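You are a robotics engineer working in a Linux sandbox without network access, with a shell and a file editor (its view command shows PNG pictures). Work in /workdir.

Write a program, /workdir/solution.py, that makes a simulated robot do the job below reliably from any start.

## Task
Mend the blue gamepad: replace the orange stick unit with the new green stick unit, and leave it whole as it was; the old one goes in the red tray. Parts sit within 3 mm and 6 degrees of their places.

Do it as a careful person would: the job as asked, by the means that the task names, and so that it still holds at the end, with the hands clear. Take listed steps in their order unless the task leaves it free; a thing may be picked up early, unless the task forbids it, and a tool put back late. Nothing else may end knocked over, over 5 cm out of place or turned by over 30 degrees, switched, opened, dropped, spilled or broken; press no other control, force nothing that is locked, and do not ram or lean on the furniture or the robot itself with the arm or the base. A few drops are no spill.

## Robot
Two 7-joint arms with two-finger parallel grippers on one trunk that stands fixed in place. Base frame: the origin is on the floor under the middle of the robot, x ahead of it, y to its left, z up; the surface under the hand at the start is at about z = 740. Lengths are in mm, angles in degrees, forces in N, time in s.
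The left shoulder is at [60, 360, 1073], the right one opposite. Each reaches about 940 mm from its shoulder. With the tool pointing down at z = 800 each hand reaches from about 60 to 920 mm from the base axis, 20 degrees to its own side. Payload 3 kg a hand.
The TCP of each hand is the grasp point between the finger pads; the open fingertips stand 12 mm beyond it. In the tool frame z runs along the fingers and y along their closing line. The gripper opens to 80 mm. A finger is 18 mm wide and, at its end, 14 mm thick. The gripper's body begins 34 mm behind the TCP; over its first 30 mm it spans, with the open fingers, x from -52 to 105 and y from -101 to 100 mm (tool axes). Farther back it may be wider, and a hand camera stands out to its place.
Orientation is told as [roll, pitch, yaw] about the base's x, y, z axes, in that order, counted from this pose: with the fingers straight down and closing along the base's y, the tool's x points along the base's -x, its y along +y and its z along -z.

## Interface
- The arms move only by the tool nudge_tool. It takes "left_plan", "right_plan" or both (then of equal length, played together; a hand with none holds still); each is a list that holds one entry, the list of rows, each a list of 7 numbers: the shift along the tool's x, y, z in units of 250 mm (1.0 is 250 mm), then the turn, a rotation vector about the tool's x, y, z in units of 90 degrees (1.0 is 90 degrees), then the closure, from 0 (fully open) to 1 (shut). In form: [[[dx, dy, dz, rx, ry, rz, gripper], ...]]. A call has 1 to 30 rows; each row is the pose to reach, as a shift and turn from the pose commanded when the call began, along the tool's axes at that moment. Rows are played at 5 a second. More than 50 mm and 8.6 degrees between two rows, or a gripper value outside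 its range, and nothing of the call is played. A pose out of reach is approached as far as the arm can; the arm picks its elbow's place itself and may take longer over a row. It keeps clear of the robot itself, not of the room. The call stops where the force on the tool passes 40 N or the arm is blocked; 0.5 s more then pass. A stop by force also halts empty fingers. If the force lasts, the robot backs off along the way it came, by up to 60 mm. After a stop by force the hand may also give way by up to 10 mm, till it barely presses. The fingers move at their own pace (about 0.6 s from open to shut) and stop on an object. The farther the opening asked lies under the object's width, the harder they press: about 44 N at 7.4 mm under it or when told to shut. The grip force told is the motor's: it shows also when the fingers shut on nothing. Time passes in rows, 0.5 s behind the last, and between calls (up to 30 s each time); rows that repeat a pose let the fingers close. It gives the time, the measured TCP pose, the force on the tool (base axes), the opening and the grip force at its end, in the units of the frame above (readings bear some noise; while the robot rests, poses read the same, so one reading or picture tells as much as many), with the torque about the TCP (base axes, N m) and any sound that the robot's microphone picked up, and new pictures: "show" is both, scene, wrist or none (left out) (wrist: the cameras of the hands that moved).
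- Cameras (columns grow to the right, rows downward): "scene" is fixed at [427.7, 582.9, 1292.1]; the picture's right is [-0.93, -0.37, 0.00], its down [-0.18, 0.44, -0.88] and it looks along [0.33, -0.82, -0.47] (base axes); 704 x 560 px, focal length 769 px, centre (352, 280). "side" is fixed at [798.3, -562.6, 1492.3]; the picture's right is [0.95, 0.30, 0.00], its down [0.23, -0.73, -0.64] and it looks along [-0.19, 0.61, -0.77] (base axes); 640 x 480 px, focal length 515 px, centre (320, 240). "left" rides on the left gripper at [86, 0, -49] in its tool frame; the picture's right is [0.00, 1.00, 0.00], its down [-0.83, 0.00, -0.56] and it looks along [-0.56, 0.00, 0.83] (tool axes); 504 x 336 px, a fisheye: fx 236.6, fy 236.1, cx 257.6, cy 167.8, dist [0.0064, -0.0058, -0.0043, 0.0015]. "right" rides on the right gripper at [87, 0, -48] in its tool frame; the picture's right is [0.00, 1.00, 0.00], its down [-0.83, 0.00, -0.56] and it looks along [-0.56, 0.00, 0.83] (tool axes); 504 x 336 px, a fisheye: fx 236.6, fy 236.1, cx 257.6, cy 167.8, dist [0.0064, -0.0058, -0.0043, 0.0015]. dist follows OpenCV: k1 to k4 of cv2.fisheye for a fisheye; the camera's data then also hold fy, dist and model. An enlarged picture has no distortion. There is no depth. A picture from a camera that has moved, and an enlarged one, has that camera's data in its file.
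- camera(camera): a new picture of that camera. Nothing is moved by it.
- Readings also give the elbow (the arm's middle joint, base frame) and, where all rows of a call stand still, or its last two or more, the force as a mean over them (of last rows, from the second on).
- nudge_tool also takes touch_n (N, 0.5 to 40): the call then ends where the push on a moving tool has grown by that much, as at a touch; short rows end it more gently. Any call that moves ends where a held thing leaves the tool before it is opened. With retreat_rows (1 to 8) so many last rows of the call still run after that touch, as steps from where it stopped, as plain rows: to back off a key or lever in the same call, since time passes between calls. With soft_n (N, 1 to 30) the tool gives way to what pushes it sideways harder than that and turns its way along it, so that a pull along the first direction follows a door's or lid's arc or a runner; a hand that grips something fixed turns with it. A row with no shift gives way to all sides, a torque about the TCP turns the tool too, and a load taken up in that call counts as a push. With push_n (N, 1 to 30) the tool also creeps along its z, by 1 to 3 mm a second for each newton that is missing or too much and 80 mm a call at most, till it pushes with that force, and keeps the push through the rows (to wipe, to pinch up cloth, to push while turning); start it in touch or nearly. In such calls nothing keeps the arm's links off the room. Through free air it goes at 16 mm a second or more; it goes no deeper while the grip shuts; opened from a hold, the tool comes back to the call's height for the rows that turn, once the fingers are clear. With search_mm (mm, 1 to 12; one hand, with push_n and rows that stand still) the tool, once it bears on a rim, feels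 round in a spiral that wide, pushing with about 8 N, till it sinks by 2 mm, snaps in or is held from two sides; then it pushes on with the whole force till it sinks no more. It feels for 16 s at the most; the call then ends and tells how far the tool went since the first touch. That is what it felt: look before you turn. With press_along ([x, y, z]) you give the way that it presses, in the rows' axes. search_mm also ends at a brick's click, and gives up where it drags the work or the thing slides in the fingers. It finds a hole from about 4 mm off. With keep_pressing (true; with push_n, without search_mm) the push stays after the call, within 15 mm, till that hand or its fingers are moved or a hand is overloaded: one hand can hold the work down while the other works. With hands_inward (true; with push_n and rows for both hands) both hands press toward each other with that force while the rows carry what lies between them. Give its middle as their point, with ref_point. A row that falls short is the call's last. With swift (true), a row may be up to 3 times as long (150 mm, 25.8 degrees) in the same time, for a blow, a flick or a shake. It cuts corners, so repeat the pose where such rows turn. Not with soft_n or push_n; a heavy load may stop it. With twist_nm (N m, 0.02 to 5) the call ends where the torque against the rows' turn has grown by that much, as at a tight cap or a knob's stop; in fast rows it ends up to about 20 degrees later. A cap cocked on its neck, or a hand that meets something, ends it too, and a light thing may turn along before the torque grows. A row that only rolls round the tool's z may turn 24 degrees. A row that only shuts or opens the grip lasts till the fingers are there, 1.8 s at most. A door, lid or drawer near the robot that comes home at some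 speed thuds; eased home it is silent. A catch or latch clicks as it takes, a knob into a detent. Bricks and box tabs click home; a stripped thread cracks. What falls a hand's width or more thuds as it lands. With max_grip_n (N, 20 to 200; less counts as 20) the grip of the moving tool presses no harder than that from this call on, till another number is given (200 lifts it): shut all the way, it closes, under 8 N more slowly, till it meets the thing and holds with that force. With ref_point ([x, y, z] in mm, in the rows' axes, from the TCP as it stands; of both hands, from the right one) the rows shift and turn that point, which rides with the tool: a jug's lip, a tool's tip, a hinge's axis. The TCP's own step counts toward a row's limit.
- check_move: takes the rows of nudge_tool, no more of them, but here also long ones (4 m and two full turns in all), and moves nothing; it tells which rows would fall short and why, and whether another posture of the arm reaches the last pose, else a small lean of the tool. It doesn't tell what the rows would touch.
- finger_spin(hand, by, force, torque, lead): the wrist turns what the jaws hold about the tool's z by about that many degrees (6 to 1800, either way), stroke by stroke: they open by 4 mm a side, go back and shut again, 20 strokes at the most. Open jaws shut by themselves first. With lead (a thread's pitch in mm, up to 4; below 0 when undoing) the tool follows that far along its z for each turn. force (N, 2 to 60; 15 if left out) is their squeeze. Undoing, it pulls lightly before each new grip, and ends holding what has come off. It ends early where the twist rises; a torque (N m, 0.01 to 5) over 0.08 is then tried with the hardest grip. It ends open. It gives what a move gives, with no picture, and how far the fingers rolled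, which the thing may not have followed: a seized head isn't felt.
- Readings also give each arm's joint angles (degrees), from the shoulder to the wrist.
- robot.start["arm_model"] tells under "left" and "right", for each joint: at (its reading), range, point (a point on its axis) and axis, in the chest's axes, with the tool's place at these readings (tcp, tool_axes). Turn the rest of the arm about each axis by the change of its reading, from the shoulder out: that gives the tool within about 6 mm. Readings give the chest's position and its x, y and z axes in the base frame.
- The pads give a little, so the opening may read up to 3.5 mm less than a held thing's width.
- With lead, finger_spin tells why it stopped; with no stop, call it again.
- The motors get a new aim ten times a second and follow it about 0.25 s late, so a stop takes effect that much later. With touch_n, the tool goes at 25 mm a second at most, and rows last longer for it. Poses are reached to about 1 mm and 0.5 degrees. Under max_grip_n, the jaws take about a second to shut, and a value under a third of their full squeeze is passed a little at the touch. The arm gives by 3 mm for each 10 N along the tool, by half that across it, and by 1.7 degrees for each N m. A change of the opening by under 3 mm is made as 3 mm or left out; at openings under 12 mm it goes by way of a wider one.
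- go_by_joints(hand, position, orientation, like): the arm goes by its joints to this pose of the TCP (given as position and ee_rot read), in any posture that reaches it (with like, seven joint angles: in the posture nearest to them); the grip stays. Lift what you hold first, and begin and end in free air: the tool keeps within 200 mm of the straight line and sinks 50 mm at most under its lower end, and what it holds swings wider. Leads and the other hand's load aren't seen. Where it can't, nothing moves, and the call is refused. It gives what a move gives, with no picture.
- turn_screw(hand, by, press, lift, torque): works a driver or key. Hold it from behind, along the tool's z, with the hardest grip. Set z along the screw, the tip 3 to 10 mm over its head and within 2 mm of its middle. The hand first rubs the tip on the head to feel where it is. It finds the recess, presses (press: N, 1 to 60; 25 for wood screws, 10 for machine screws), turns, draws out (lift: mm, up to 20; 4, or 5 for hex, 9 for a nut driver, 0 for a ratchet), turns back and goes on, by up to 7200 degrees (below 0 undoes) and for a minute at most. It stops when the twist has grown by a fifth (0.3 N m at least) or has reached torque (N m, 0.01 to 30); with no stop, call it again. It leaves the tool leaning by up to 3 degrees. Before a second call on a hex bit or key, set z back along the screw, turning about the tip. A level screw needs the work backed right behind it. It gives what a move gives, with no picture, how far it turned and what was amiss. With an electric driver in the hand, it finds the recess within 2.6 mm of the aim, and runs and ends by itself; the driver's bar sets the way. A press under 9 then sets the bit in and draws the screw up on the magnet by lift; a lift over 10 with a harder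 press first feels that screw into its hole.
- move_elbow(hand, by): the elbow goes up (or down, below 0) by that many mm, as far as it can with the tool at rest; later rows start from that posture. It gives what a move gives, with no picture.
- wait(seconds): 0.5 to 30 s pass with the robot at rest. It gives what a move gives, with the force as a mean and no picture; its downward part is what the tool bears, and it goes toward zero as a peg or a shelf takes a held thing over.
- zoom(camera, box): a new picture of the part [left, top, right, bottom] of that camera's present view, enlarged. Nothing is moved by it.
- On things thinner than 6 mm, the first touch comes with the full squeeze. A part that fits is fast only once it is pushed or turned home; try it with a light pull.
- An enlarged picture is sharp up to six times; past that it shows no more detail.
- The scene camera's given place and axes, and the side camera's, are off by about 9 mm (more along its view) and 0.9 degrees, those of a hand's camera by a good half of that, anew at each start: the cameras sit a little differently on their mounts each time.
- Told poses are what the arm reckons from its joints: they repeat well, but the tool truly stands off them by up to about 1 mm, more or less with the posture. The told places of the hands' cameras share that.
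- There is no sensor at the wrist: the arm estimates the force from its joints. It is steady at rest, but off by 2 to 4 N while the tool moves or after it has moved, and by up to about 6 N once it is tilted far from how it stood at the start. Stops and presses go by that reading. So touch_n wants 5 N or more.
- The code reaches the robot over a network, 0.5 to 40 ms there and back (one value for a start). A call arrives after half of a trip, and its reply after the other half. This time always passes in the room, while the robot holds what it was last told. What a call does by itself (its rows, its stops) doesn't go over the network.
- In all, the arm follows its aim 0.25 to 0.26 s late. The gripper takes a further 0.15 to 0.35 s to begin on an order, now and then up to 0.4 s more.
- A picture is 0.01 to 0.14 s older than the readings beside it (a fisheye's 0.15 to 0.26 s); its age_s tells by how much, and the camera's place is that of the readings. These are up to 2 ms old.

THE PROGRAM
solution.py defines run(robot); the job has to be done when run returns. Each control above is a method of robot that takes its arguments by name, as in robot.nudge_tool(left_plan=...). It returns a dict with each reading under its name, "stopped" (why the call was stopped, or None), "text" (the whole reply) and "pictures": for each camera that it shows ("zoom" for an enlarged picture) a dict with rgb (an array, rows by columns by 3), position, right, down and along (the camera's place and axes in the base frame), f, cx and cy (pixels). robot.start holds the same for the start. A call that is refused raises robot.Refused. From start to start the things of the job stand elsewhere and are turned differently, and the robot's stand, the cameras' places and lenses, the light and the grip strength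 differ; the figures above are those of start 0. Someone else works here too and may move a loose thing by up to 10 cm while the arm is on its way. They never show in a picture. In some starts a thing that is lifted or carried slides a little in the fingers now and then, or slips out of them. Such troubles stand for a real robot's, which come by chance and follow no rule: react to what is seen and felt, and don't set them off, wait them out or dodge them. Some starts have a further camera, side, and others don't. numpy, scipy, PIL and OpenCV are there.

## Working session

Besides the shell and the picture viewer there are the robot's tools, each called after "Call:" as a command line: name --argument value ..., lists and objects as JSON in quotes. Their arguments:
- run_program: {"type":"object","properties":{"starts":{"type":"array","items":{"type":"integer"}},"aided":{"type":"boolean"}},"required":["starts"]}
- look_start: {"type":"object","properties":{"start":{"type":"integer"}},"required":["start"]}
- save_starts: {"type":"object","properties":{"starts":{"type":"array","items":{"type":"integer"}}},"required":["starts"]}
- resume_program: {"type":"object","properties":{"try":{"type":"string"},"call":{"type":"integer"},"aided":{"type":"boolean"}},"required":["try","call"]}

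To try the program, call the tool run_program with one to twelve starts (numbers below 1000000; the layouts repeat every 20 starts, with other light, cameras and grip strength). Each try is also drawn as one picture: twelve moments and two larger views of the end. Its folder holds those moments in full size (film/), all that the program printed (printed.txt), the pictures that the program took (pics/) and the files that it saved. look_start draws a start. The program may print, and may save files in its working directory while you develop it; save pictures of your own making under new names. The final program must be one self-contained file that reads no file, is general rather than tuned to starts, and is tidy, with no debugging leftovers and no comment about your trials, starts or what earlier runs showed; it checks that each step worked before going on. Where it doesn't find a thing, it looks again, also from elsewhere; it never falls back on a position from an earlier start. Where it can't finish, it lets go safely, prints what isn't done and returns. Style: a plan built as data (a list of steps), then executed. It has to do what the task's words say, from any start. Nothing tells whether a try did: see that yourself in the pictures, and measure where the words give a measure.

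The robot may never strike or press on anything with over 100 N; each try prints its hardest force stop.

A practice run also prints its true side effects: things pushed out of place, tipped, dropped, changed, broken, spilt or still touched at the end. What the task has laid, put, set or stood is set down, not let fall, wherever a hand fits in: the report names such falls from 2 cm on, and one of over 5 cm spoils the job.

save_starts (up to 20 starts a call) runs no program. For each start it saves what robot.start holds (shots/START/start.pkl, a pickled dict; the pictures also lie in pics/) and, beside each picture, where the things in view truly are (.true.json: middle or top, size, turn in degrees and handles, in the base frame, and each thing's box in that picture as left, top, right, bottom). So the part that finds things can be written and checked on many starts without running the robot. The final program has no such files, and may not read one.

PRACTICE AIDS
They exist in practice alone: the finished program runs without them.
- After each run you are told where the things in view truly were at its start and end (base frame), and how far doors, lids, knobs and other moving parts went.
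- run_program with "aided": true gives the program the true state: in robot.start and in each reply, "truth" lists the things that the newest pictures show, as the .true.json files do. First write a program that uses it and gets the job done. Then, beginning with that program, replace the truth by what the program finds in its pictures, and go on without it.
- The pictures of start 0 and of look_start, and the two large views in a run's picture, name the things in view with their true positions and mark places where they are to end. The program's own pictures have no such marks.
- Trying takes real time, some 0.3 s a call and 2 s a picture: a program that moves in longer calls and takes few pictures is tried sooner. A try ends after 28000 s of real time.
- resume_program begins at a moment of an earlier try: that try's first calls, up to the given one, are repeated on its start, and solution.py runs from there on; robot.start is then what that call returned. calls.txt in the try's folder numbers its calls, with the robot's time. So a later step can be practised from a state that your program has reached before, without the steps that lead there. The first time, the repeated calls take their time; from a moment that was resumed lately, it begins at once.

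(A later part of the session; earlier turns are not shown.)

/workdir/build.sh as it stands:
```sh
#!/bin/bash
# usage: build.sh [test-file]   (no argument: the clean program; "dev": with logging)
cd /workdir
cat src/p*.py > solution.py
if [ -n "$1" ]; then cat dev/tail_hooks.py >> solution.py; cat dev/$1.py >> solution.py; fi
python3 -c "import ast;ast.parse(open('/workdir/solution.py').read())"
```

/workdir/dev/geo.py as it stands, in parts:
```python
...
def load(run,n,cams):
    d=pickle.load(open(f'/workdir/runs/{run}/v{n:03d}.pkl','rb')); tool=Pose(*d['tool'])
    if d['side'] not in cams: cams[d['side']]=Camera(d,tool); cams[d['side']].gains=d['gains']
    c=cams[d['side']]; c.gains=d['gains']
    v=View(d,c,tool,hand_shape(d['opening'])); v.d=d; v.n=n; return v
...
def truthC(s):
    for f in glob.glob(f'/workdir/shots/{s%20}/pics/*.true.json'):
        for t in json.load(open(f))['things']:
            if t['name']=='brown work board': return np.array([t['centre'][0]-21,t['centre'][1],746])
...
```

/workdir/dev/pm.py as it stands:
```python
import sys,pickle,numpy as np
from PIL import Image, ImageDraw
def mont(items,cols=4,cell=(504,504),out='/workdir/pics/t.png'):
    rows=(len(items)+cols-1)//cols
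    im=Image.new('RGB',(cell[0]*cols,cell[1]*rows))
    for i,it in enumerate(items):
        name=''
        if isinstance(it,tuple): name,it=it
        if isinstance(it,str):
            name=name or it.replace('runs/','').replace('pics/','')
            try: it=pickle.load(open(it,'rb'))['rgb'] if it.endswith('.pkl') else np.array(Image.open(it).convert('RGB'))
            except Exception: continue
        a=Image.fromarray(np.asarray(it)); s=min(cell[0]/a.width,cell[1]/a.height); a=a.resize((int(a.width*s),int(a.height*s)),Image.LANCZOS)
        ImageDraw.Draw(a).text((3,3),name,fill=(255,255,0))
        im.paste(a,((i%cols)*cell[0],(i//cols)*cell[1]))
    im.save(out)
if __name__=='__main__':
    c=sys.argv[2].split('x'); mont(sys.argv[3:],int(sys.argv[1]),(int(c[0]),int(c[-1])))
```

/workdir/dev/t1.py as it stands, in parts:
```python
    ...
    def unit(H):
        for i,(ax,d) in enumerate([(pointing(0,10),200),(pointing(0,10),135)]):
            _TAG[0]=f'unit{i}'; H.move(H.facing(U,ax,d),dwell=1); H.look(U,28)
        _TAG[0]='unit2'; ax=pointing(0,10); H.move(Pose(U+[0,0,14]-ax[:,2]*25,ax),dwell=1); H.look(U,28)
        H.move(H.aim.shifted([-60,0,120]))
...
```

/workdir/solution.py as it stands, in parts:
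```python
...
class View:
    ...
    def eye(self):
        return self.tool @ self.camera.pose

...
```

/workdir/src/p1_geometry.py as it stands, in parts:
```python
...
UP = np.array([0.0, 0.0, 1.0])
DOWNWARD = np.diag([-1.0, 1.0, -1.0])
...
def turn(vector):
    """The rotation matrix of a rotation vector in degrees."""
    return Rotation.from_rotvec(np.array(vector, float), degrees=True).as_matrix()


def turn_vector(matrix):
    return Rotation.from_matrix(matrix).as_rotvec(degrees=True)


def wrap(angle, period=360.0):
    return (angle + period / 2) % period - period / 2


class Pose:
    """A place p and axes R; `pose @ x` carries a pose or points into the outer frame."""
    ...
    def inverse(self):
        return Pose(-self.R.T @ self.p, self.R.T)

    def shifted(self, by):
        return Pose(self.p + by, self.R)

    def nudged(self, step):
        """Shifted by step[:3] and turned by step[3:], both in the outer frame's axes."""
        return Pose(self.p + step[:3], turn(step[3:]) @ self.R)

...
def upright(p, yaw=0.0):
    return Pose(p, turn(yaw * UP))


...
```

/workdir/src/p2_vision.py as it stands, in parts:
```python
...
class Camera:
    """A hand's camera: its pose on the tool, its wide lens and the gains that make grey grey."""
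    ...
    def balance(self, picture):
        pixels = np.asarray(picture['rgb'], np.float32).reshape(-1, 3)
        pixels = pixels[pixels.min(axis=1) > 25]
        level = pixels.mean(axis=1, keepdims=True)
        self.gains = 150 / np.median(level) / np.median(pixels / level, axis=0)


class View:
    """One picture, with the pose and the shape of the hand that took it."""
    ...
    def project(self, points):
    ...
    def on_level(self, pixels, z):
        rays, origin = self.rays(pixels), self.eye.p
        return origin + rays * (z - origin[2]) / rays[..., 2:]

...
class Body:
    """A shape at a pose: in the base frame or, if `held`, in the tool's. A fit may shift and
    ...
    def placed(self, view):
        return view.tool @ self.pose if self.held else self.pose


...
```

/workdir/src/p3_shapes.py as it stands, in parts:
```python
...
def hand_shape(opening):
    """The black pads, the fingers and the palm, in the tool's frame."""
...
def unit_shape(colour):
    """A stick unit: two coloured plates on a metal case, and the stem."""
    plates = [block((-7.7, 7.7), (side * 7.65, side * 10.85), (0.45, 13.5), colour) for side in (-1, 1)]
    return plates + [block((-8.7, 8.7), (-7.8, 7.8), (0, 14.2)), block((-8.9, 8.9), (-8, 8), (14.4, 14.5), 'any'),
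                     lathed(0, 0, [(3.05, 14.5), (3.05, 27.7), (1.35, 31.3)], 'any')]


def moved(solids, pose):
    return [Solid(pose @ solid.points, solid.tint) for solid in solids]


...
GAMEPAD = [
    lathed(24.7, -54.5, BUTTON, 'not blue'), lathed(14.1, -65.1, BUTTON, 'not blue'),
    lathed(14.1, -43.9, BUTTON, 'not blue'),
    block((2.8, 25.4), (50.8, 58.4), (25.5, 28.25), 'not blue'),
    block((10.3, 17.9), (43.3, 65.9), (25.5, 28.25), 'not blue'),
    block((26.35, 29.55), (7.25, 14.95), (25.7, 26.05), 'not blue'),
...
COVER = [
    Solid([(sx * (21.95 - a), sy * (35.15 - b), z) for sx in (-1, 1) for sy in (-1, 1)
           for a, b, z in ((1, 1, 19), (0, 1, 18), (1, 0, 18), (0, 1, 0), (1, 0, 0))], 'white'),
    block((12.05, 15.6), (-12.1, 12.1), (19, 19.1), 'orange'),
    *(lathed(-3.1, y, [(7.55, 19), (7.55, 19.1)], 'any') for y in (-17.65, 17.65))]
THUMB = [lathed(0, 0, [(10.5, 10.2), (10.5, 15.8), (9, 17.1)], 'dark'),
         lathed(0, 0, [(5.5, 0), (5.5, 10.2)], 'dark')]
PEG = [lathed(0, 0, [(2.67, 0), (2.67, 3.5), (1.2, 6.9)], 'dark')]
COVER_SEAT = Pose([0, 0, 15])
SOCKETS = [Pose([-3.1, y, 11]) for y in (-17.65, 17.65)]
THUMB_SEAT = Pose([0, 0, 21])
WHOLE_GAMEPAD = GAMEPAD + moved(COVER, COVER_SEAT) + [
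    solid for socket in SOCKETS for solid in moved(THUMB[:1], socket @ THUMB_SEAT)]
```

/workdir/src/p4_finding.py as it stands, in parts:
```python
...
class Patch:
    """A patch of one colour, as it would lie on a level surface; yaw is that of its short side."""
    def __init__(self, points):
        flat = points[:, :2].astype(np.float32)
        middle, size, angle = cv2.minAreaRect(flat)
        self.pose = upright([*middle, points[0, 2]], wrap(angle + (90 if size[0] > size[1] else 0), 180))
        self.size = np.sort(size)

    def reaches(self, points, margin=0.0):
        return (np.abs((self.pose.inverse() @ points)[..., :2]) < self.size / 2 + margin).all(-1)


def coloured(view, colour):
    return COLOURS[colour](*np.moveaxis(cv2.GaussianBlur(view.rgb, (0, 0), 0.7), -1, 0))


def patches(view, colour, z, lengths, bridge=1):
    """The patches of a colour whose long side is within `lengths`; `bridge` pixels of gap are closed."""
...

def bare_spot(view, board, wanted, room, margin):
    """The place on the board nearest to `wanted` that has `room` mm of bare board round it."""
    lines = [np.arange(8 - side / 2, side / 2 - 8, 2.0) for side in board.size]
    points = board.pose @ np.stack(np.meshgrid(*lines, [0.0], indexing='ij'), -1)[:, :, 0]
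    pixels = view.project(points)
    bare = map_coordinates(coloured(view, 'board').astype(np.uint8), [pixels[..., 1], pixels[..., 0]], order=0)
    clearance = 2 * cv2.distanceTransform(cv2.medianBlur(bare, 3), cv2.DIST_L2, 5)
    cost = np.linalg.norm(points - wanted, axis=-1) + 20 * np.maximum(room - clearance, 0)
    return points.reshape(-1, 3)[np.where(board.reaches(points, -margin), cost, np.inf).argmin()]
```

View /workdir/pics/t.png

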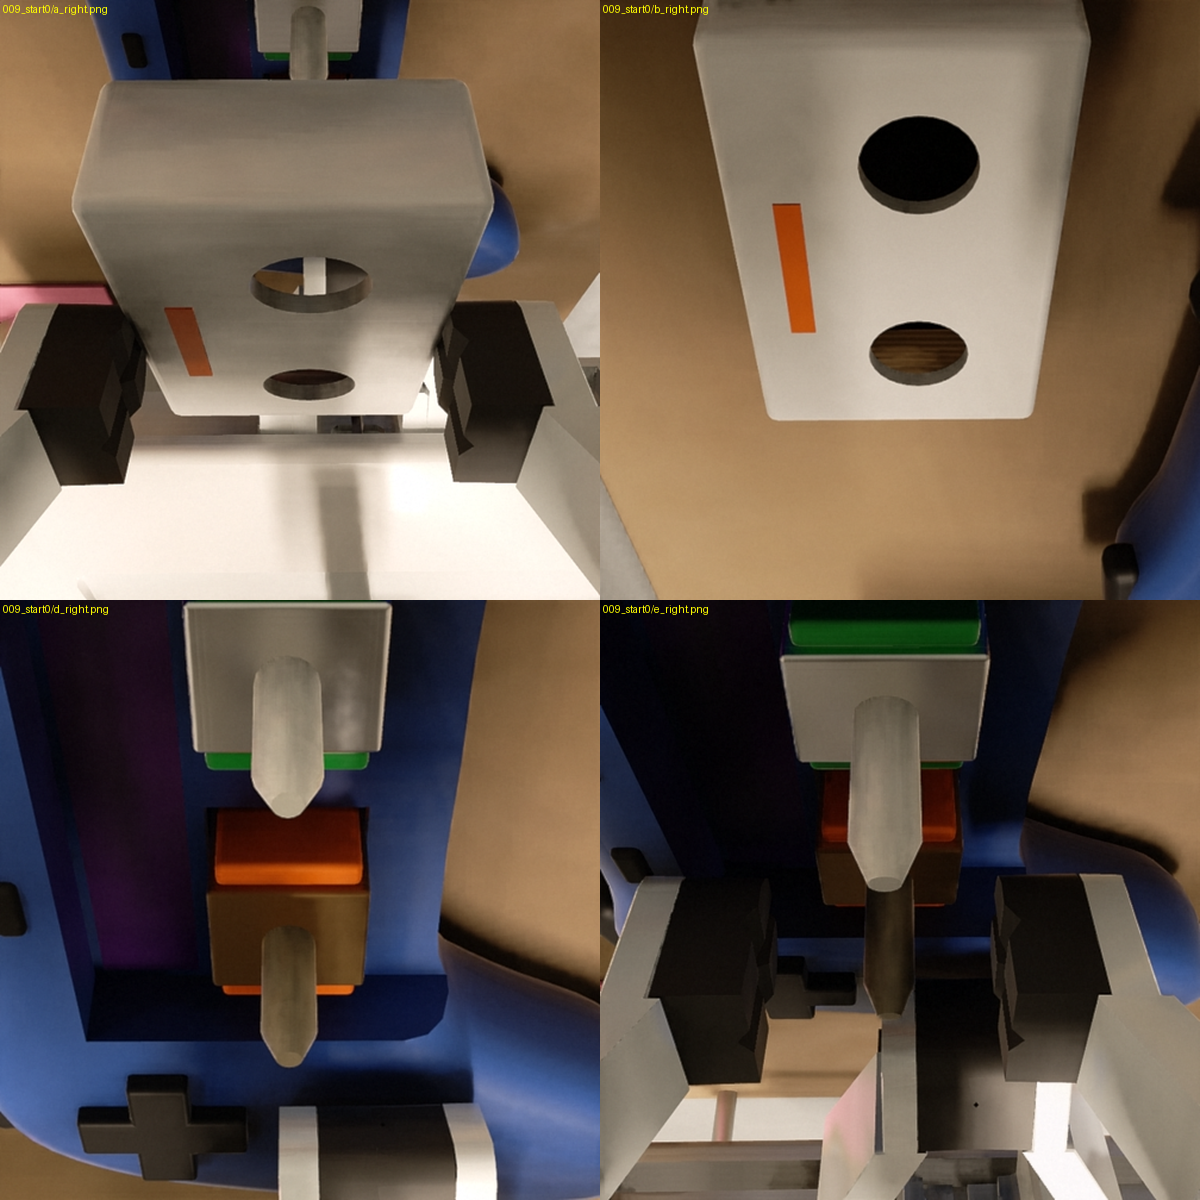

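```bash
cd /workdir && python3 - <<'EOF'
import re
s=open('src/p4_finding.py').read()
s=s.replace("""        self.size = np.sort(size)
""","""        self.points, self.size = points, np.sort(size)
""")
a=s.index('def bare_spot'); 
s=s[:a]+'''def bare_spot(view, board, wanted, room, taken):
    """The place on the board nearest to `wanted` that has `room` mm of bare board round it;
    `taken` lists further (middle, radius) circles to keep off."""
    lines = [np.arange(8 - side / 2, side / 2 - 8, 2.0) for side in board.size]
    points = board.pose @ np.stack(np.meshgrid(*lines, [0.0], indexing='ij'), -1)[:, :, 0]
    pixels = view.project(points)
    bare = map_coordinates(coloured(view, 'board').astype(np.uint8), [pixels[..., 1], pixels[..., 0]], order=0)
    clearance = 2 * cv2.distanceTransform(cv2.medianBlur(bare, 3), cv2.DIST_L2, 5)
    for middle, radius in taken:
        clearance = np.minimum(clearance, np.linalg.norm((points - middle)[..., :2], axis=-1) - radius)
    cost = np.linalg.norm(points - wanted, axis=-1) + 20 * np.maximum(room - clearance, 0)
    return points.reshape(-1, 3)[np.where(board.reaches(points, -0.8 * room), cost, np.inf).argmin()]


'''
open('src/p4_finding.py','w').write(s)
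s=open('src/p3_shapes.py').read()
a=s.index('PEG = ')
s=s[:a]+'''COVER_SEAT = Pose([0, 0, 15])
SOCKETS = [Pose([-3.1, y, 11]) for y in (-17.65, 17.65)]
THUMB_SEAT = Pose([0, 0, 21])


'''
open('src/p3_shapes.py','w').write(s)
EOF
cat > src/p5_hand.py <<'EOF'
# ---------------------------------------------------------------- the hands

class Trouble(Exception):
    """A step did not work out."""


def pointing(yaw, lean=0.0, toward=180.0):
    """Tool axes: fingers down and turned by yaw, the wrist leaning toward a compass angle."""
    hinge = turn(toward * UP) @ [0, 1, 0]
    return turn(lean * hinge) @ turn(yaw * UP) @ DOWNWARD


class Hand:
    def __init__(self, robot, side):
        self.robot, self.side = robot, side
        outward = 1 if side == 'left' else -1
        self.shoulder = np.array([60, 360 * outward, 1073])
        self.rest = Pose([480, 430 * outward, 1000], DOWNWARD)
        self.read(robot.start)
        self.aim, self.width = self.pose, 80.0
        self.camera = Camera(robot.start['pictures'][side], self.pose)
        self.calibrated, self.load = False, None

    def read(self, reply):
        axes = Rotation.from_euler('xyz', reply[self.side + '_ee_rot'], degrees=True).as_matrix()
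        self.pose = Pose(reply[self.side + '_position'], axes @ DOWNWARD)
        self.opening = reply[self.side + '_opening']
        self.force = np.array(reply[self.side + '_ft_force'], float)
        self.reply = reply

    def rows(self, goal, pace):
        shift = self.aim.R.T @ (goal.p - self.aim.p)
        spin = turn_vector(self.aim.R.T @ goal.R)
        count = int(np.clip(np.ceil(max(np.linalg.norm(shift) / pace, np.linalg.norm(spin) / 7.5)), 1, 24))
        return [[*map(float, np.r_[shift / 250, spin / 90] * (k + 1) / count), 1 - self.width / 80]
                for k in range(count)]

    def move(self, goal, pace=40.0, dwell=1, **options):
        """Goes straight to the goal; tells whether it got there unhindered."""
        rows = self.rows(goal, pace)
        self.read(self.robot.nudge_tool(**{self.side + '_plan': [rows + rows[-1:] * dwell]}, **options))
        miss = np.r_[self.pose.p - goal.p, turn_vector(self.pose.R @ goal.R.T)]
        arrived = not self.reply['stopped'] and np.abs(miss).max() < 3
        self.aim = goal.nudged(0.3 * miss) if arrived and 'push_n' not in options else self.pose
        return arrived

    def travel(self, goal, clear):
        """Goes to the goal, with the TCP no lower than `clear` on the way across."""
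        stops = [goal]
        if np.linalg.norm((goal.p - self.aim.p)[:2]) > 6 or np.abs(turn_vector(goal.R @ self.aim.R.T)).max() > 12:
            stops = [pose.shifted(UP * (clear - pose.p[2])) for pose in (self.aim, goal) if pose.p[2] < clear - 1] + stops
        for stop in stops:
            if not self.move(stop):
                raise Trouble(f'the {self.side} hand did not get where it was sent')

    def set_jaws(self, width, **options):
        if width != self.width:
            self.width = width
            self.move(self.aim, dwell=3, **options)

    def view(self, picture):
        return View(picture, self.camera, self.pose, hand_shape(self.opening))

    def look_wide(self):
        self.read(self.robot.wait(seconds=0.5))
        picture = self.robot.camera(camera=self.side)['pictures'][self.side]
        if not self.calibrated:
            self.camera.balance(picture)
        return self.view(picture)

    def look(self, point, radius):
        """An enlarged picture of what lies within `radius` mm of a point."""
        self.read(self.robot.wait(seconds=0.5))
        wide = self.view(self.camera.wide)
        size = np.array(wide.rgb.shape[1::-1])
        half = np.clip(wide.focal[0] * np.arctan2(radius, np.linalg.norm(point - wide.eye.p)), 42, 150)
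        middle = np.clip(wide.project(point), half, size - half)
        box = [int(edge) for edge in np.r_[middle - half, middle + half]]
        return self.view(self.robot.zoom(camera=self.side, box=box)['pictures']['zoom'])


EOF
cat > src/p6_job.py <<'EOF'
# ---------------------------------------------------------------- the job

BENCH = 745.0       # about the height of the work surface, until it has been measured
HEADROOM = 52.0     # above the board, nothing on it stands higher
SURE = 0.6          # the share of an outline that has to lie on edges for a thing to count as seen


class Part:
    """A loose part. Its frame lies where the TCP grips it, `height` above its foot; it looks
    the same after `period` degrees of yaw (0: it is round)."""

    def __init__(self, name, solids, colour, period, height, width, gap, squeeze, yaw, room, play):
        self.name, self.colour, self.period, self.height = name, colour, period, height
        self.width, self.gap, self.squeeze, self.yaw = width, gap, squeeze, yaw
        self.room, self.play = room, play
        self.solids = moved(solids, Pose([0, 0, -height]))
        self.top = max(solid.points[:, 2].max() for solid in self.solids)
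        self.pose = self.seat = self.home = self.spot = None

    def on(self, support):
        return support @ Pose([0, 0, self.height])

    @property
    def middle(self):
        return self.pose @ [0, 0, (self.top - self.height) / 2]


def stick_unit(name, colour):
    return Part(name, unit_shape(colour), colour, 180, 28, 5, 18, 45, 0, 26, (0.5, 0.5, 2, 2, 6, 6))


def thumb_grip(name):
    return Part(name, THUMB, 'black', 0, 16.5, 19.5, 36, 25, 90, 30, (0.7, 0.5, 2, 2, 6, 0))


class Job:
    def __init__(self, robot):
        self.left, self.right = Hand(robot, 'left'), Hand(robot, 'right')
        self.parts = {part.name: part for part in (
            thumb_grip('right thumb grip'), thumb_grip('left thumb grip'),
            Part('cover', COVER, 'white', 360, 25.5, 43, 60, 45, 90, 48, (3, 0.5, 2, 2, 5, 1)),
            stick_unit('old unit', 'orange'), stick_unit('new unit', 'green'), stick_unit('sound unit', 'green'))}
        for name, seat in (('right thumb grip', SOCKETS[0] @ THUMB_SEAT), ('left thumb grip', SOCKETS[1] @ THUMB_SEAT),
                           ('cover', COVER_SEAT)):
            self.parts[name].seat = self.parts[name].home = self.parts[name].on(seat)
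        self.gamepad = self.board = self.tray = None
        self.level = BENCH

    # ------------------------------------------------------------ what is known

    def set_gamepad(self, pose):
        self.gamepad = pose
        for part in self.parts.values():
            if part.seat:
                part.pose = pose @ part.seat

    def gamepad_body(self, leeway=(0,) * 6, without=None):
        mounted = [moved(part.solids, part.seat) for part in self.parts.values() if part.seat and part is not without]
        return Body(sum(mounted, GAMEPAD), self.gamepad, leeway)

    def surroundings(self, part):
        loose = [Body(other.solids, other.pose) for other in self.parts.values()
                 if other is not part and other.pose and not other.seat]
        return loose + [self.gamepad_body(without=part)]

    # ------------------------------------------------------------ moving about

    def go(self, hand, goal):
        """Takes a hand to a pose, passing over all that stands on the board."""
        below = 12.0
        if hand.load:
            points = np.concatenate([solid.points for solid in hand.load.solids])
            below = max(below, -(hand.load.held @ points @ hand.aim.R.T)[:, 2].min())
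        hand.travel(goal, self.level + HEADROOM + below)

    def withdraw(self, hand):
        if np.linalg.norm(hand.aim.p - hand.rest.p) > 5:
            if hand.aim.p[2] < self.level + 150:
                self.go(hand, Pose(hand.aim.p * [1, 1, 0] + [-30, 0, self.level + 170], hand.aim.R))
            self.go(hand, hand.rest)

    def call(self, hand):
        """Makes room for a hand to work."""
        self.withdraw(self.left if hand is self.right else self.right)
        if self.gamepad and not hand.calibrated:
            self.calibrate(hand)
        return hand

    def stance(self, hand, part, point):
        """The tool's axes for taking a part at a point: leaning back where the place is far out."""
        across = (self.board.pose.inverse() @ point)[0]
        lean = 12 if across > self.board.size[0] / 2 - 55 or np.linalg.norm((point - hand.shoulder)[:2]) > 790 else 0
        return pointing(self.gamepad.yaw + part.yaw, lean)

    def nearer_hand(self, point):
        if point[1] < self.gamepad.p[1] + 60:
            return self.right
        return min(self.left, self.right, key=lambda hand: np.linalg.norm(point - hand.shoulder))

    # ------------------------------------------------------------ looking

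    def lookouts(self):
        """Wide pictures of the bench, from one place after another."""
        for hand, place in ((self.right, (600, -40, 1000)), (self.right, (640, -170, 980)),
                            (self.left, (640, 130, 980)), (self.right, (520, -40, 1060))):
            self.go(self.call(hand), Pose(place, DOWNWARD))
            yield hand.look_wide()

    def survey(self):
        """Finds the board, the gamepad and the tray, and bare places for the parts."""
        for view in self.lookouts():
            boards = patches(view, 'board', self.level, (400, 800), 3)
            if not boards:
                continue
            self.board = min(boards, key=lambda patch: abs(patch.size[0] - 260))
            blue = [patch.points for patch in patches(view, 'blue', self.level + 20, (30, 220), 5)
                    if self.board.reaches(patch.pose.p, -15)]
            trays = [patch for patch in patches(view, 'red', self.level + 20, (70, 150), 3)
                     if self.board.reaches(patch.pose.p)]
            if blue and trays and 130 < (shell := Patch(np.concatenate(blue))).size[1] < 200:
                break
        else:
            raise Trouble('the board, the gamepad and the tray were not all seen')
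        self.tray = trays[0]
        self.set_gamepad(upright(shell.pose @ [6, 0, -20], shell.pose.yaw))
        self.calibrate(self.right)
        taken = []
        for name, wanted in (('cover', (-70, -130)), ('new unit', (-85, 0)),
                             ('right thumb grip', (-65, -215)), ('left thumb grip', (5, -125))):
            part = self.parts[name]
            spot = bare_spot(view, self.board, self.gamepad @ [*wanted, 0], part.room, taken)
            part.spot = upright([*spot[:2], self.level], self.gamepad.yaw)
            taken.append((spot, 0.7 * part.room))

    def calibrate(self, hand):
        """Finds how a camera sits on its hand, from the hand's own pads and the gamepad."""
        middle = self.gamepad @ [0, 0, 30]
        bodies, sights = [], []
        for place, yaw in (((-20, 0, 110), 0), ((0, -10, 90), 90))[:1 if hand is self.left else 2]:
            self.go(hand, Pose(middle + place, pointing(yaw)))
            if yaw == 0:
                hand.look_wide()
                hand.set_jaws(80)
                wide_open = hand.look(hand.pose.p, 65)
                hand.set_jaws(0)
                shut = hand.look(hand.pose.p, 30)
                hand.set_jaws(36)
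            bodies.append(self.gamepad_body((9, 9, 9, 0, 0, 3)))
            sights.append((hand.look(middle, 80), bodies[-1]))
        wide_open.hand, shut.hand = hand_shape(80), hand_shape(0)
        sights.append((shut, shut.hand))
        for slack in (14, 3):
            fit(sights, slack=slack, camera=hand.camera)
        sights.append((wide_open, wide_open.hand))
        for slack in (3, 0):
            fit(sights, slack=slack, camera=hand.camera)
        if min(body.match for _, body in sights) < SURE:
            raise Trouble(f'the {hand.side} camera could not be calibrated')
        hand.calibrated = True
        if hand is self.right:
            self.level = np.mean([body.pose.p[2] for body in bodies])
            self.set_gamepad(bodies[0].pose)

    def see_gamepad(self, hand, slack=3.0):
        """Measures the gamepad anew from where the hand is."""
        view = hand.look(self.gamepad @ [5, 0, 28], 72)
        body = self.gamepad_body((3, 3, 0.4, 0, 0, 2))
        others = [Body(hand.load.solids, hand.load.held, held=True)] if hand.load else []
        fit([(view, body)], others, slack)
        fit([(view, body)], others)
        if body.match < SURE:
            raise Trouble('the gamepad is not where it was')
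        self.set_gamepad(body.pose)
        return view

    def see_part(self, hand, part, slack=4.0):
        """Measures a part anew from where the hand is; tells whether it is still there."""
        view = hand.look(part.middle, part.room)
        lean = 0 if part.seat or part.pose.tilt < 1 else 2
        body = best_fit(view, part.solids, [part.pose], (4, 4, 1, lean, lean, 5 * bool(part.period)), slack,
                        self.surroundings(part))
        if body.match >= SURE:
            part.pose = body.pose
        return body.match >= SURE

    def see_load(self, hand):
        """Measures how the part lies in the fingers."""
        part = hand.load
        view = hand.look(hand.pose @ part.held @ [0, 0, -part.height / 2], part.room)
        body = best_fit(view, part.solids, [part.held], part.play, 3.0, held=True)
        if body.match < SURE:
            raise Trouble(f'the {part.name} is not seen in the fingers')
        part.held = body.pose

    def identify(self, hand, part, point):
        """Looks for a part, lying in any way, about a point; tells whether it is there."""
        self.go(hand, Pose(point + 75 * UP, self.stance(hand, part, point)))
        view = hand.look(point, part.room + 12)
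        yaws = np.arange(0, part.period or 1, 15)
        guesses = [part.on(upright([*point[:2], self.level], yaw)) for yaw in yaws]
        body = best_fit(view, part.solids, guesses, (9, 9, 3, 8, 8, 9 * bool(part.period)), 14, self.surroundings(part))
        if body.match >= SURE:
            part.pose, part.seat = body.pose, None
        return body.match >= SURE

    def search(self, part):
        """Looks over the bench for a part whose place is not known."""
        part.pose = part.seat = None
        for view in self.lookouts():
            for patch in patches(view, part.colour, self.level + 8, (3, 45), 5):
                point = patch.pose.p
                off = np.abs(self.gamepad.inverse() @ point)
                if self.board.reaches(point, 30) and (off[0] > 45 or off[1] > 80):
                    if self.identify(self.call(self.nearer_hand(point)), part, point):
                        return
        raise Trouble(f'the {part.name} is nowhere to be seen')

    def tell_units_apart(self):
        """Finds out which socket holds the orange unit."""
        hand = self.call(self.right)
        old, new, sound = (self.parts[name] for name in ('old unit', 'new unit', 'sound unit'))
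        self.go(hand, Pose(self.gamepad @ [0, 0, 85], pointing(self.gamepad.yaw)))
        view = self.see_gamepad(hand)
        rows, columns = np.nonzero(coloured(view, 'orange'))
        spots = self.gamepad.inverse() @ view.on_level(np.c_[columns, rows], self.level + 20)
        counts = [(np.abs(spots - socket.p)[:, :2] < 14).all(axis=1).sum() for socket in SOCKETS]
        if max(counts) < 3 * min(counts) + 50:
            raise Trouble('the orange unit cannot be told from the other')
        worn = int(np.argmax(counts))
        old.seat = new.home = old.on(SOCKETS[worn])
        sound.seat = sound.on(SOCKETS[1 - worn])
        self.set_gamepad(self.gamepad)

    # ------------------------------------------------------------ handling

    def steady_gamepad(self):
        """The left hand presses the gamepad down on the bare shell beside the cover."""
        hand = self.call(self.left)
        hand.set_jaws(0)
        axes = self.gamepad.R @ pointing(90, 60, toward=90)
        touch = Pose(self.gamepad @ [-18, 49, 26] - 12 * axes[:, 2] + 9 * axes[:, 0], axes)
        self.go(hand, touch.shifted([0, 60, 120]))
        hand.move(touch.shifted(8 * UP))
        hand.move(touch.shifted(-3 * UP), pace=3, touch_n=5)
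        hand.move(hand.aim, dwell=8, push_n=24, keep_pressing=True, press_along=list(axes.T @ -UP))
        if abs(hand.pose.p[2] - touch.p[2]) > 5:
            raise Trouble('the left hand does not rest on the gamepad')

    def free_gamepad(self):
        hand = self.left
        hand.move(hand.pose.shifted(12 * UP), pace=10)
        hand.move(hand.aim.shifted([0, 60, 110]))
        self.withdraw(hand)

    def take(self, part):
        latched = part.seat and part.name == 'cover'
        if part.pose is None:
            self.search(part)
        if latched:
            self.steady_gamepad()
            hand, axes, rise = self.right, self.gamepad.R @ pointing(90, 15, toward=-90), 2.0
        else:
            hand = self.call(self.nearer_hand(part.pose.p))
            axes, rise = self.stance(hand, part, part.pose.p), 0.0
        for _ in range(3):
            hover = Pose(part.pose.p + (part.top + 24) * UP, axes)
            self.go(hand, hover)
            hand.set_jaws(part.gap)
            if part.seat:
                self.see_gamepad(hand)
            elif not self.see_part(hand, part):
                part.pose = None
                raise Trouble(f'the {part.name} is no longer where it was')
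            if np.linalg.norm((part.pose.p - hover.p)[:2]) < 3:
                break
        grip = Pose(part.pose.p + rise * UP, axes)
        hand.move(Pose([*grip.p[:2], hover.p[2] - 6], axes))
        if not hand.move(grip, pace=6, touch_n=8):
            raise Trouble(f'the fingers met something on the way to the {part.name}')
        hand.set_jaws(0, max_grip_n=part.squeeze)
        if abs(hand.opening - part.width) > 3:
            raise Trouble(f'the fingers did not shut on the {part.name}')
        hand.load, part.held = part, hand.pose.inverse() @ part.pose
        mounted, part.pose, part.seat = part.seat, None, None
        hand.move(hand.aim.shifted(12 * UP), pace=3)
        hand.move(hand.aim.shifted((24 if mounted else 6) * UP), pace=12)
        if latched:
            self.free_gamepad()
        self.see_load(hand)
        return hand

    def destination(self, hand, part, where):
        if where == 'home':
            place = self.gamepad @ part.home
        elif where == 'tray':
            place = part.on(upright([*self.tray.pose.p[:2], self.level + 4], self.gamepad.yaw))
        else:
            place = part.on(part.spot)
        spin = wrap((hand.aim @ part.held).yaw - place.yaw)
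        if part.period:
            spin = part.period * round(spin / part.period)
        return place @ upright([0, 0, 0], spin)

    def put(self, hand, part, where):
        lift = {'home': 30 if part.name == 'cover' else 16, 'tray': 26, 'board': 12}[where]
        self.go(hand, (self.destination(hand, part, where) @ part.held.inverse()).shifted(lift * UP))
        if where == 'home':
            self.see_gamepad(hand)
        self.see_load(hand)
        place = self.destination(hand, part, where)
        goal = place @ part.held.inverse()
        hand.move(goal.shifted((lift - 2) * UP))
        hand.move(goal.shifted(-1.5 * UP), pace=4, touch_n=7)
        if where == 'home':
            hand.move(hand.aim, dwell=8, push_n=25 if part.name == 'cover' else 10,
                      press_along=list(hand.pose.R.T @ -UP))
            hand.move(hand.pose)
        if hand.pose.p[2] - goal.p[2] > 2.5:
            raise Trouble(f'the {part.name} did not go down into its place')
        hand.set_jaws(part.gap)
        hand.load, part.pose = None, place
        hand.move(hand.aim.shifted((part.top + 24) * UP), pace=15)
        if not self.see_part(hand, part):
            part.pose = None
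            raise Trouble(f'the {part.name} is not seen in its place')
        if where == 'home':
            part.seat = part.home

    def bring(self, name, where):
        part = self.parts[name]
        for attempt in range(3):
            try:
                self.put(self.take(part), part, where)
                return
            except Trouble as trouble:
                print(trouble)
                if self.left.load or self.right.load or attempt == 2:
                    raise

    def clear_hands(self):
        for hand in (self.left, self.right):
            self.withdraw(hand)


PLAN = [
    ('survey',),
    ('bring', 'new unit', 'board'),
    ('bring', 'right thumb grip', 'board'),
    ('bring', 'left thumb grip', 'board'),
    ('bring', 'cover', 'board'),
    ('tell_units_apart',),
    ('bring', 'old unit', 'tray'),
    ('bring', 'new unit', 'home'),
    ('bring', 'cover', 'home'),
    ('bring', 'left thumb grip', 'home'),
    ('bring', 'right thumb grip', 'home'),
    ('clear_hands',),
]


def run(robot):
    job = Job(robot)
    for action, *arguments in PLAN:
        try:
            getattr(job, action)(*arguments)
        except Trouble as trouble:
            print('Not done:', action, *arguments, '-', trouble)
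            return
    print('The gamepad is mended.')
EOF
cat > dev/tail_hooks.py <<'EOF'


# ======================= dev hooks
import pickle as _pk, time as _time, traceback as _tb, sys as _sys
np.set_printoptions(suppress=True, precision=1, linewidth=200)
_LOG=open('log.txt','w',buffering=1); _N=[0]; _SPY=[None]; _JOB=[None]
def log(*a): print(*a,file=_LOG)
def _tag():
    f=_sys._getframe(2); names=[]
    while f:
        if isinstance(f.f_locals.get('self'),Job) and not f.f_code.co_name.startswith('_'):
            p=f.f_locals.get('part'); names.append(f.f_code.co_name+(':'+p.name.replace(' ','_') if isinstance(p,Part) and not names else ''))
        f=f.f_back
    return '<'.join(names[:2])
def _pp(p): return f"{p.p.round(1)} y{p.yaw:.1f} t{p.tilt:.1f}"
def _tr(point,r=45):
    out=[]
    for t in (_SPY[0].truth or []):
        if 'centre' in t and any(w in t['name'] for w in ('stick','thumb','gamepad')) and 'leaflet' not in t['name'] and np.linalg.norm(np.array(t['centre'])-point)<r:
            out.append(f"{t['name'].split()[0]}{[int(c) for c in t['centre']]}y{t['yaw']:.0f}t{t['tilt']}")
    return ' '.join(out).replace(', ',',')
_view=Hand.view
def _v(self,picture):
    v=_view(self,picture)
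    if picture is not self.camera.wide:
        _N[0]+=1; v.n=_N[0]; d=dict(picture); j=_JOB[0]; tag=_tag()
        P=lambda p:None if p is None else (p.p,p.R)
        d.update(tool=P(self.pose),opening=self.opening,side=self.side,mount=P(self.camera.pose),gains=self.camera.gains,tag=tag,truth=_SPY[0].truth,
                 gamepad=P(j.gamepad),level=j.level,load=self.load and self.load.name,parts={n:dict(pose=P(p.pose),seat=P(p.seat),held=P(getattr(p,'held',None))) for n,p in j.parts.items()})
        d['jpg']=cv2.imencode('.png',np.asarray(d.pop('rgb')))[1]
        _pk.dump(d,open(f'v{_N[0]:03d}.pkl','wb')); log('  view',_N[0],self.side,tag)
    return v
Hand.view=_v
_bf=best_fit
def best_fit(view,*a,**k):
    t=_time.process_time(); b=_bf(view,*a,**k); p=b.placed(view)
    log(f"     fit {b.match:.2f}/{b.seen}",_pp(p),('held '+str(b.pose.p.round(1))+str(turn_vector(b.pose.R@DOWNWARD).round(0))) if b.held else '',_tr(p.p,25),f'{_time.process_time()-t:.1f}s')
    return b
_fit=fit
def fit(sights,others=(),slack=0.0,camera=None):
    o=_fit(sights,others,slack,camera)
    if not slack and _sys._getframe(1).f_code.co_name!='best_fit':
        log('     fit',' | '.join(f"{b.match:.2f}/{b.seen} "+('' if b.held else _pp(b.pose)) for _,b in sights))
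    return o
_move=Hand.move
def _m(self,goal,*a,**k):
    ok=_move(self,goal,*a,**k); r=self.reply
    extra=[l for l in r['text'].split('\n') if l.strip() and not l.startswith(('left_','right_','time_s','chest')) and 'joints allow' not in l]
    log(f"#{_SPY[0].n} t{r['time_s']:.0f}",self.side[0],goal.p.round(1),'err',(self.pose.p-goal.p).round(1),f"{np.linalg.norm(turn_vector(self.pose.R@goal.R.T)):.1f}",'F',self.force.round(0).astype(int),'o',self.opening,' '.join(f'{x}={y}' for x,y in k.items() if x not in('dwell','pace','press_along')),extra or '')
    return ok
Hand.move=_m
class _Spy:
    def __init__(s,robot): s._r=robot; s.start=robot.start; s.Refused=robot.Refused; s.n=0; s.truth=robot.start.get('truth')
    def __getattr__(s,name):
        f=getattr(s._r,name)
        def g(**k):
            r=f(**k); s.n+=1
            if r.get('pictures') and 'truth' in r: s.truth=r['truth']
            return r
        return g
_init=Job.__init__
def _i(self,robot): _init(self,robot); _JOB[0]=self
Job.__init__=_i
_bring=Job.bring
def _b(self,*a): log('=====',*a); return _bring(self,*a)
Job.bring=_b
def _ti(self,*a): Exception.__init__(self,*a); log('!!!!!',*a)
Trouble.__init__=_ti
_run=run
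def run(robot):
    _SPY[0]=_Spy(robot)
    try: _run(_SPY[0])
    except Exception: log(_tb.format_exc()); print(_tb.format_exc()[-600:])
EOF
echo "" > dev/none.py; ./build.sh none && echo ok
```

```text
ok
```

Call:
run_program --starts '[0]' --aided true

```text
start 0: the program ran to its end; ended at 19 s after 18 calls; force stops 0; side effects: none; picture: runs/012_start0/film.png
truly, at the start (base frame, mm): green stick unit middle [787.0, 112.0, 763.0], turned 38.0 degrees; black thumb grip middle [676.0, -32.0, 787.0], turned -90.0 degrees; black thumb grip middle [676.0, -67.0, 787.0], turned -90.0 degrees; stick cover middle [679.0, -50.0, 771.0], turned -90.0 degrees; mend tray top [760.0, -245.0, 750.0], turned -90.0 degrees; red tray middle [760.0, -245.0, 757.0], turned -90.0 degrees; blue gamepad middle [672.0, -50.0, 760.0], turned -90.0 degrees; brown work board middle [700.0, -50.0, 762.0], turned -90.0 degrees; blue jack plug middle [788.0, -476.0, 746.0], turned -90.0 degrees; yellow jack plug middle [816.0, -494.0, 746.0], turned -90.0 degrees; blue gamepad leaflet middle [947.0, -74.0, 873.0], turned -90.0 degrees; blue patch lead middle [653.0, -578.0, 742.0]; yellow patch lead middle [678.0, -578.0, 742.0]; white patch lead middle [704.0, -578.0, 742.0]; white jack plug middle [844.0, -512.0, 746.0], turned -90.0 degrees; red patch lead middle [731.0, -578.0, 742.0]
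truly, at the end (base frame, mm): green stick unit middle [787.0, 112.0, 763.0], turned 38.0 degrees; green stick unit middle [676.0, -67.0, 772.0], turned -90.0 degrees; black thumb grip middle [676.0, -32.0, 787.0], turned -90.0 degrees; black thumb grip middle [676.0, -67.0, 787.0], turned -90.0 degrees; stick cover middle [679.0, -50.0, 771.0], turned -90.0 degrees; orange stick unit middle [676.0, -32.0, 772.0], turned -90.0 degrees; mend tray top [760.0, -245.0, 750.0], turned -90.0 degrees; blue gamepad middle [672.0, -50.0, 760.0], turned -90.0 degrees; brown work board middle [700.0, -50.0, 762.0], turned -90.0 degrees; red tray middle [760.0, -245.0, 757.0], turned -90.0 degrees; blue gamepad leaflet middle [947.0, -74.0, 873.0], turned -90.0 degrees; yellow cloth middle [649.0, 501.0, 763.0], its own corners [[648.0, 508.0, 741.0], [619.0, 407.0, 741.0], [632.0, 477.0, 800.0], [670.0, 619.0, 741.0]], 22% lying open
Not done: survey - the right camera could not be calibrated
```

```bash
cd /workdir && cat runs/012_start0/log.txt; cat dev/g5.py | head -40
```

```text
#1 t2 l [ 480.  430. 1000.] err [-0.2 -0.5 -0.2] 0.1 F [-2  0  1] o 80.0  
#2 t4 r [ 600.  -40. 1000.] err [0.5 0.4 0. ] 0.0 F [-1  0  0] o 80.0  
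  view 1 right lookouts<survey
#5 t7 r [641.5 -51.5 885. ] err [-0.2 -0.3 -0.3] 0.0 F [-1  0  1] o 80.0  
  view 2 right calibrate<survey
  view 3 right calibrate<survey
#10 t11 r [641.5 -51.6 884.9] err [0.3 0.2 0.1] 0.0 F [-2  0  2] o 0.0  
  view 4 right calibrate<survey
#13 t14 r [641.6 -51.5 884.9] err [0.2 0.1 0.1] 0.0 F [-2  0  1] o 36.0  
  view 5 right calibrate<survey
#16 t18 r [661.5 -61.5 865. ] err [-0.1  0.3  0. ] 0.1 F [-1  0  2] o 36.0  
  view 6 right calibrate<survey
     fit 0.97/766 [679.7 -50.2 745.6] y-0.1 t0.0 | 0.08/762 [647.4 -45.1 733.6] y3.8 t0.0 | 0.99/82  | 0.99/80 
!!!!! the right camera could not be calibrated
from geo import *
WHOLE=GAMEPAD+moved(COVER,Pose([0,0,15]))+moved(THUMB,Pose([-3.1,17.66,32]))+moved(THUMB,Pose([-3.1,-17.66,32]))
G=dict(pw=7.7,p0=7.9,p1=10.9,pz0=.3,pz1=13.3,pc=.3,bx=8.9,by=8,bz=14.3,sr=3.04,sz=26,tr=1.5,tz=30.5,gr=2.7,gz=5,gt=1.3,gh=8)
def build(G):
    g=type('g',(),G)
    U=[Solid([(sx*(g.pw-c),s*y,z) for sx in(-1,1) for y,c in((g.p0,0),(g.p1-g.pc,0),(g.p1,g.pc)) for z in(g.pz0+c,g.pz1-c)],'green') for s in(-1,1)]
    U+=[block((-8.7,8.7),(-7.8,7.8),(0,g.bz-.3)),block((-g.bx,g.bx),(-g.by,g.by),(g.bz-.1,g.bz),'any'),lathed(0,0,[(g.sr,g.bz),(g.sr,g.sz),(g.tr,g.tz)],'any')]
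    return dict(unit=U,peg=[lathed(0,0,[(g.gr,0),(g.gr,g.gz),(g.gt,g.gh)],'dark')])
def calib(run,s):
    cams={}; V={}
    for n,side,tag in tags(run): V.setdefault(side,{})[tag]=load(run,n,cams)
    for side,v in V.items():
        if 'f0' not in v: continue
        cam=cams[side]; p0=cam.pose
        v['f80'].hand=hand_shape(80); v['f0'].hand=hand_shape(0)
        sights=[(v[k],v[k].hand) for k in('f0','f80')]+[(v[k],Body(WHOLE,upright(truthC(s)),(9,9,9,0,0,3))) for k in('pad0','pad90') if k in v]
        s0=sights[:1]+sights[2:]; fit(s0,slack=14,camera=cam); fit(s0,slack=3,camera=cam); fit(sights,slack=3,camera=cam); fit(sights,camera=cam)
        if 0: print(s,side,cam.pose.p-p0.p,turn_vector(cam.pose.R@p0.R.T),[round(float(b.match),2) for _,b in sights],[(b.pose.p-truthC(s),round(float(b.pose.yaw),2)) for _,b in sights[2:]])
    return V
if __name__=='__main__':
  cases=[]; S=build(G); ims=[]
  for s in (0,10,12,15,18,8):
    V=calib(f'011_start{s}',s); v=V['left'] if 'left' in V else V['right']
    T=[t for t in v['unit0'].d['truth'] if t['name']=='green stick unit' and t['centre'][2]<768][0]
    for k in ('unit0','unit1','unit2'):
        if s==0 and k=='unit2': continue
        R=turn([0,T['tilt'],0])@turn((T['yaw']+90)*UP); P=np.array(T['centre'])-R@[0,0,15.5]
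        if not T['tilt']: P[2]=T['foot_top_z'][0]
        b=Body(S['unit'],Pose(P,R),(3,3,3,.1,.1,2) if not T['tilt'] else (3,3,1,15,15,5)); b.kind='unit'; org={b:b.pose}
        sights=[(v[k],b)]; fit(sights,slack=4); fit(sights)
        cases.append(dict(sights=sights,movers=[b],origins=org,T=T,s=s))
    r=V['right']
    for k,y in enumerate((-165,-225)):
      for vv in (r[f'peg{k}'],r['peg2']):
        b=Body(S['peg'],Pose(truthC(s)+[-14,y,0]),(1,1,.1,0,0,0)); b.kind='peg'; sights=[(vv,b)]; org={b:b.pose}
        fit(sights,slack=4); b.leeway=np.array([.3,.3,.1,0,0,0])
        cases.append(dict(sights=sights,movers=[b],origins=org,s=s))
  G=geofit(cases,G,[n for n in G if n!='p1'],build,rounds=(1.2,.8,.8,.6,.6))
  for c in cases:
    b=c['movers'][0]; v=c['sights'][0][0]
```

```bash
cd /workdir && cat > dev/f2.py <<'EOF'
from geo import *
for run,n,s in [(f'011_start{s}',1,s) for s in (0,10,12,15,18,8)]:
    v=load(run,1,{}); v.camera.balance(v.d); v=View(v.d,v.camera,v.tool,v.hand); C=truthC(s)
    board=min(patches(v,'board',745,(400,800),3),key=lambda p:abs(p.size[0]-260))
    for z in (765,760,755):
        blue=[p.points for p in patches(v,'blue',z,(30,220),5) if board.reaches(p.pose.p,-15)]
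        sh=Patch(np.concatenate(blue)); print(s,z,len(blue),(sh.pose.p-C)[:2].round(),round(sh.pose.yaw),sh.size.round(),end=' | ')
    print((board.pose.p-C)[:2].round(),board.size.round(),C)
EOF
cd dev && python3 f2.py
```

```text
0 765 1 [-23.  -2.] 1 [103. 162.] | 0 760 1 [-21.  -2.] 1 [105. 165.] | 0 755 1 [-18.  -2.] 1 [107. 168.] | [ 6. -3.] [257. 584.] [679. -50. 746.]
10 765 1 [-13.  -2.] 0 [106. 164.] | 10 760 1 [-11.  -1.] 0 [108. 166.] | 10 755 1 [-8. -1.] 0 [109. 169.] | [18.  3.] [261. 591.] [679.   0. 746.]
12 765 1 [-8.  1.] 0 [105. 166.] | 12 760 1 [-7. -0.] 0 [107. 169.] | 12 755 1 [-5. -1.] 0 [108. 172.] | [23. -5.] [265. 599.] [ 629. -100.  746.]
15 765 1 [-11.   2.] 0 [103. 164.] | 15 760 1 [-9.  3.] 0 [105. 167.] | 15 755 1 [-7.  4.] 0 [107. 170.] | [28.  5.] [274. 582.] [629.   0. 746.]
18 765 2 [-7. -4.] 0 [107. 164.] | 18 760 2 [-4. -5.] 0 [109. 167.] | 18 755 2 [-0. -5.] 0 [111. 169.] | [23. -6.] [262. 589.] [729. -50. 746.]
8 765 1 [-13.   0.] 0 [105. 168.] | 8 760 1 [-11.   2.] 0 [107. 171.] | 8 755 1 [-10.   3.] 0 [109. 173.] | [19.  7.] [263. 593.] [629.  50. 746.]
```

```bash
cd /workdir && python3 - <<'EOF'
s=open('src/p6_job.py').read()
a=s.index('    def survey(self):'); b=s.index('    def see_gamepad')
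s=s[:a]+'''    def find_gamepad(self, view):
        """Finds the board and, roughly, the gamepad on it; tells whether both are there."""
        boards = patches(view, 'board', self.level, (400, 800), 3)
        if not boards:
            return False
        self.board = min(boards, key=lambda patch: abs(patch.size[0] - 260))
        blue = [patch.points for patch in patches(view, 'blue', self.level + 15, (30, 220), 5)
                if self.board.reaches(patch.pose.p, -15)]
        if not blue:
            return False
        shell = Patch(np.concatenate(blue))
        self.set_gamepad(upright(shell.pose @ [10, 0, -15], shell.pose.yaw))
        return 130 < shell.size[1] < 200

    def find_tray(self, view):
        trays = [patch for patch in patches(view, 'red', self.level + 20, (85, 135), 3)
                 if self.board.reaches(patch.pose.p, 40)]
        if trays:
            self.tray = trays[0]
        return bool(trays)

    def survey(self):
        """Finds the board, the gamepad and the tray, and bare places for the parts."""
        for view in self.lookouts():
            if self.find_gamepad(view) and self.find_tray(view):
                break
        else:
            raise Trouble('the board, the gamepad and the tray were not all seen')
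        self.calibrate(self.right)
        gamepad = self.gamepad
        self.find_gamepad(view)
        self.find_tray(view)
        self.set_gamepad(gamepad)
        taken = []
        for name, wanted in (('cover', (-70, -130)), ('new unit', (-85, 0)),
                             ('right thumb grip', (-65, -215)), ('left thumb grip', (5, -125))):
            part = self.parts[name]
            spot = bare_spot(view, self.board, self.gamepad @ [*wanted, 0], part.room, taken)
            part.spot = upright([*spot[:2], self.level], self.gamepad.yaw)
            taken.append((spot, 0.7 * part.room))

    def calibrate(self, hand):
        """Finds how a camera sits on its hand, from the hand's own pads and the gamepad."""
        middle = self.gamepad @ [0, 0, 30]
        self.go(hand, Pose(middle + [-20, 0, 110], DOWNWARD))
        hand.look_wide()
        hand.set_jaws(80)
        wide_open = hand.look(hand.pose.p, 65)
        hand.set_jaws(0)
        shut = hand.look(hand.pose.p, 30)
        hand.set_jaws(36)
        wide_open.hand, shut.hand = hand_shape(80), hand_shape(0)
        gamepad = self.gamepad_body((15, 15, 9, 0, 0, 3))
        sights = [(hand.look(middle, 90), gamepad), (shut, shut.hand)]
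        fit(sights[:1], slack=24)
        fit(sights, slack=8, camera=hand.camera)
        if hand is self.right:
            self.set_gamepad(gamepad.pose)
            self.go(hand, Pose(self.gamepad @ [0, -10, 120], pointing(90)))
            sights.append((hand.look(self.gamepad @ [0, 0, 30], 80), self.gamepad_body((9, 9, 9, 0, 0, 3))))
            fit(sights, slack=10, camera=hand.camera)
        sights.append((wide_open, wide_open.hand))
        for slack in (3, 0):
            fit(sights, slack=slack, camera=hand.camera)
        if min(body.match for _, body in sights) < SURE:
            raise Trouble(f'the {hand.side} camera could not be calibrated')
        hand.calibrated = True
        if hand is self.right:
            self.level = gamepad.pose.p[2]
            self.set_gamepad(gamepad.pose)

'''+s[b:]
s=s.replace("""        if self.gamepad and not hand.calibrated:
""","""        if self.right.calibrated and not hand.calibrated:
""")
open('src/p6_job.py','w').write(s)
EOF
./build.sh none
```

```text
(no output)
```

Call:
run_program --starts '[0]' --aided true

```text
start 0: the program ran to its end; ended at 190 s after 156 calls; force stops 0; side effects: mend worn is still touched; picture: runs/013_start0/film.png
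truly, at the start (base frame, mm): green stick unit middle [787.0, 112.0, 763.0], turned 38.0 degrees; black thumb grip middle [676.0, -32.0, 787.0], turned -90.0 degrees; black thumb grip middle [676.0, -67.0, 787.0], turned -90.0 degrees; stick cover middle [679.0, -50.0, 771.0], turned -90.0 degrees; mend tray top [760.0, -245.0, 750.0], turned -90.0 degrees; red tray middle [760.0, -245.0, 757.0], turned -90.0 degrees; blue gamepad middle [672.0, -50.0, 760.0], turned -90.0 degrees; brown work board middle [700.0, -50.0, 762.0], turned -90.0 degrees; blue jack plug middle [788.0, -476.0, 746.0], turned -90.0 degrees; yellow jack plug middle [816.0, -494.0, 746.0], turned -90.0 degrees; blue gamepad leaflet middle [947.0, -74.0, 873.0], turned -90.0 degrees; blue patch lead middle [653.0, -578.0, 742.0]; yellow patch lead middle [678.0, -578.0, 742.0]; white patch lead middle [704.0, -578.0, 742.0]; white jack plug middle [844.0, -512.0, 746.0], turned -90.0 degrees; red patch lead middle [731.0, -578.0, 742.0]
truly, at the end (base frame, mm): green stick unit middle [595.0, -50.0, 761.0], turned 91.0 degrees; black thumb grip middle [684.0, -174.0, 754.0], turned -90.0 degrees; black thumb grip middle [614.0, -262.0, 754.0], turned -90.0 degrees; stick cover middle [608.0, -181.0, 755.0], turned -90.0 degrees; orange stick unit middle [756.0, -244.0, 790.0], turned -89.0 degrees; mend tray top [760.0, -245.0, 750.0], turned -90.0 degrees; red tray middle [760.0, -245.0, 757.0], turned -90.0 degrees; brown work board middle [700.0, -50.0, 762.0], turned -90.0 degrees; blue gamepad middle [672.0, -50.0, 760.0], turned -90.0 degrees; blue jack plug middle [788.0, -476.0, 746.0], turned -90.0 degrees; blue gamepad leaflet middle [947.0, -74.0, 873.0], turned -90.0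 degrees; yellow jack plug middle [816.0, -494.0, 746.0], turned -90.0 degrees; white jack plug middle [844.0, -512.0, 746.0], turned -90.0 degrees; yellow cloth middle [649.0, 501.0, 763.0], its own corners [[648.0, 508.0, 741.0], [619.0, 407.0, 741.0], [632.0, 477.0, 800.0], [670.0, 619.0, 741.0]], 22% lying open; red jack plug middle [873.0, -530.0, 746.0], turned -90.0 degrees; green patch lead middle [758.0, -578.0, 742.0]
the old unit is not seen in the fingers
Not done: bring old unit tray - the old unit is not seen in the fingers
```

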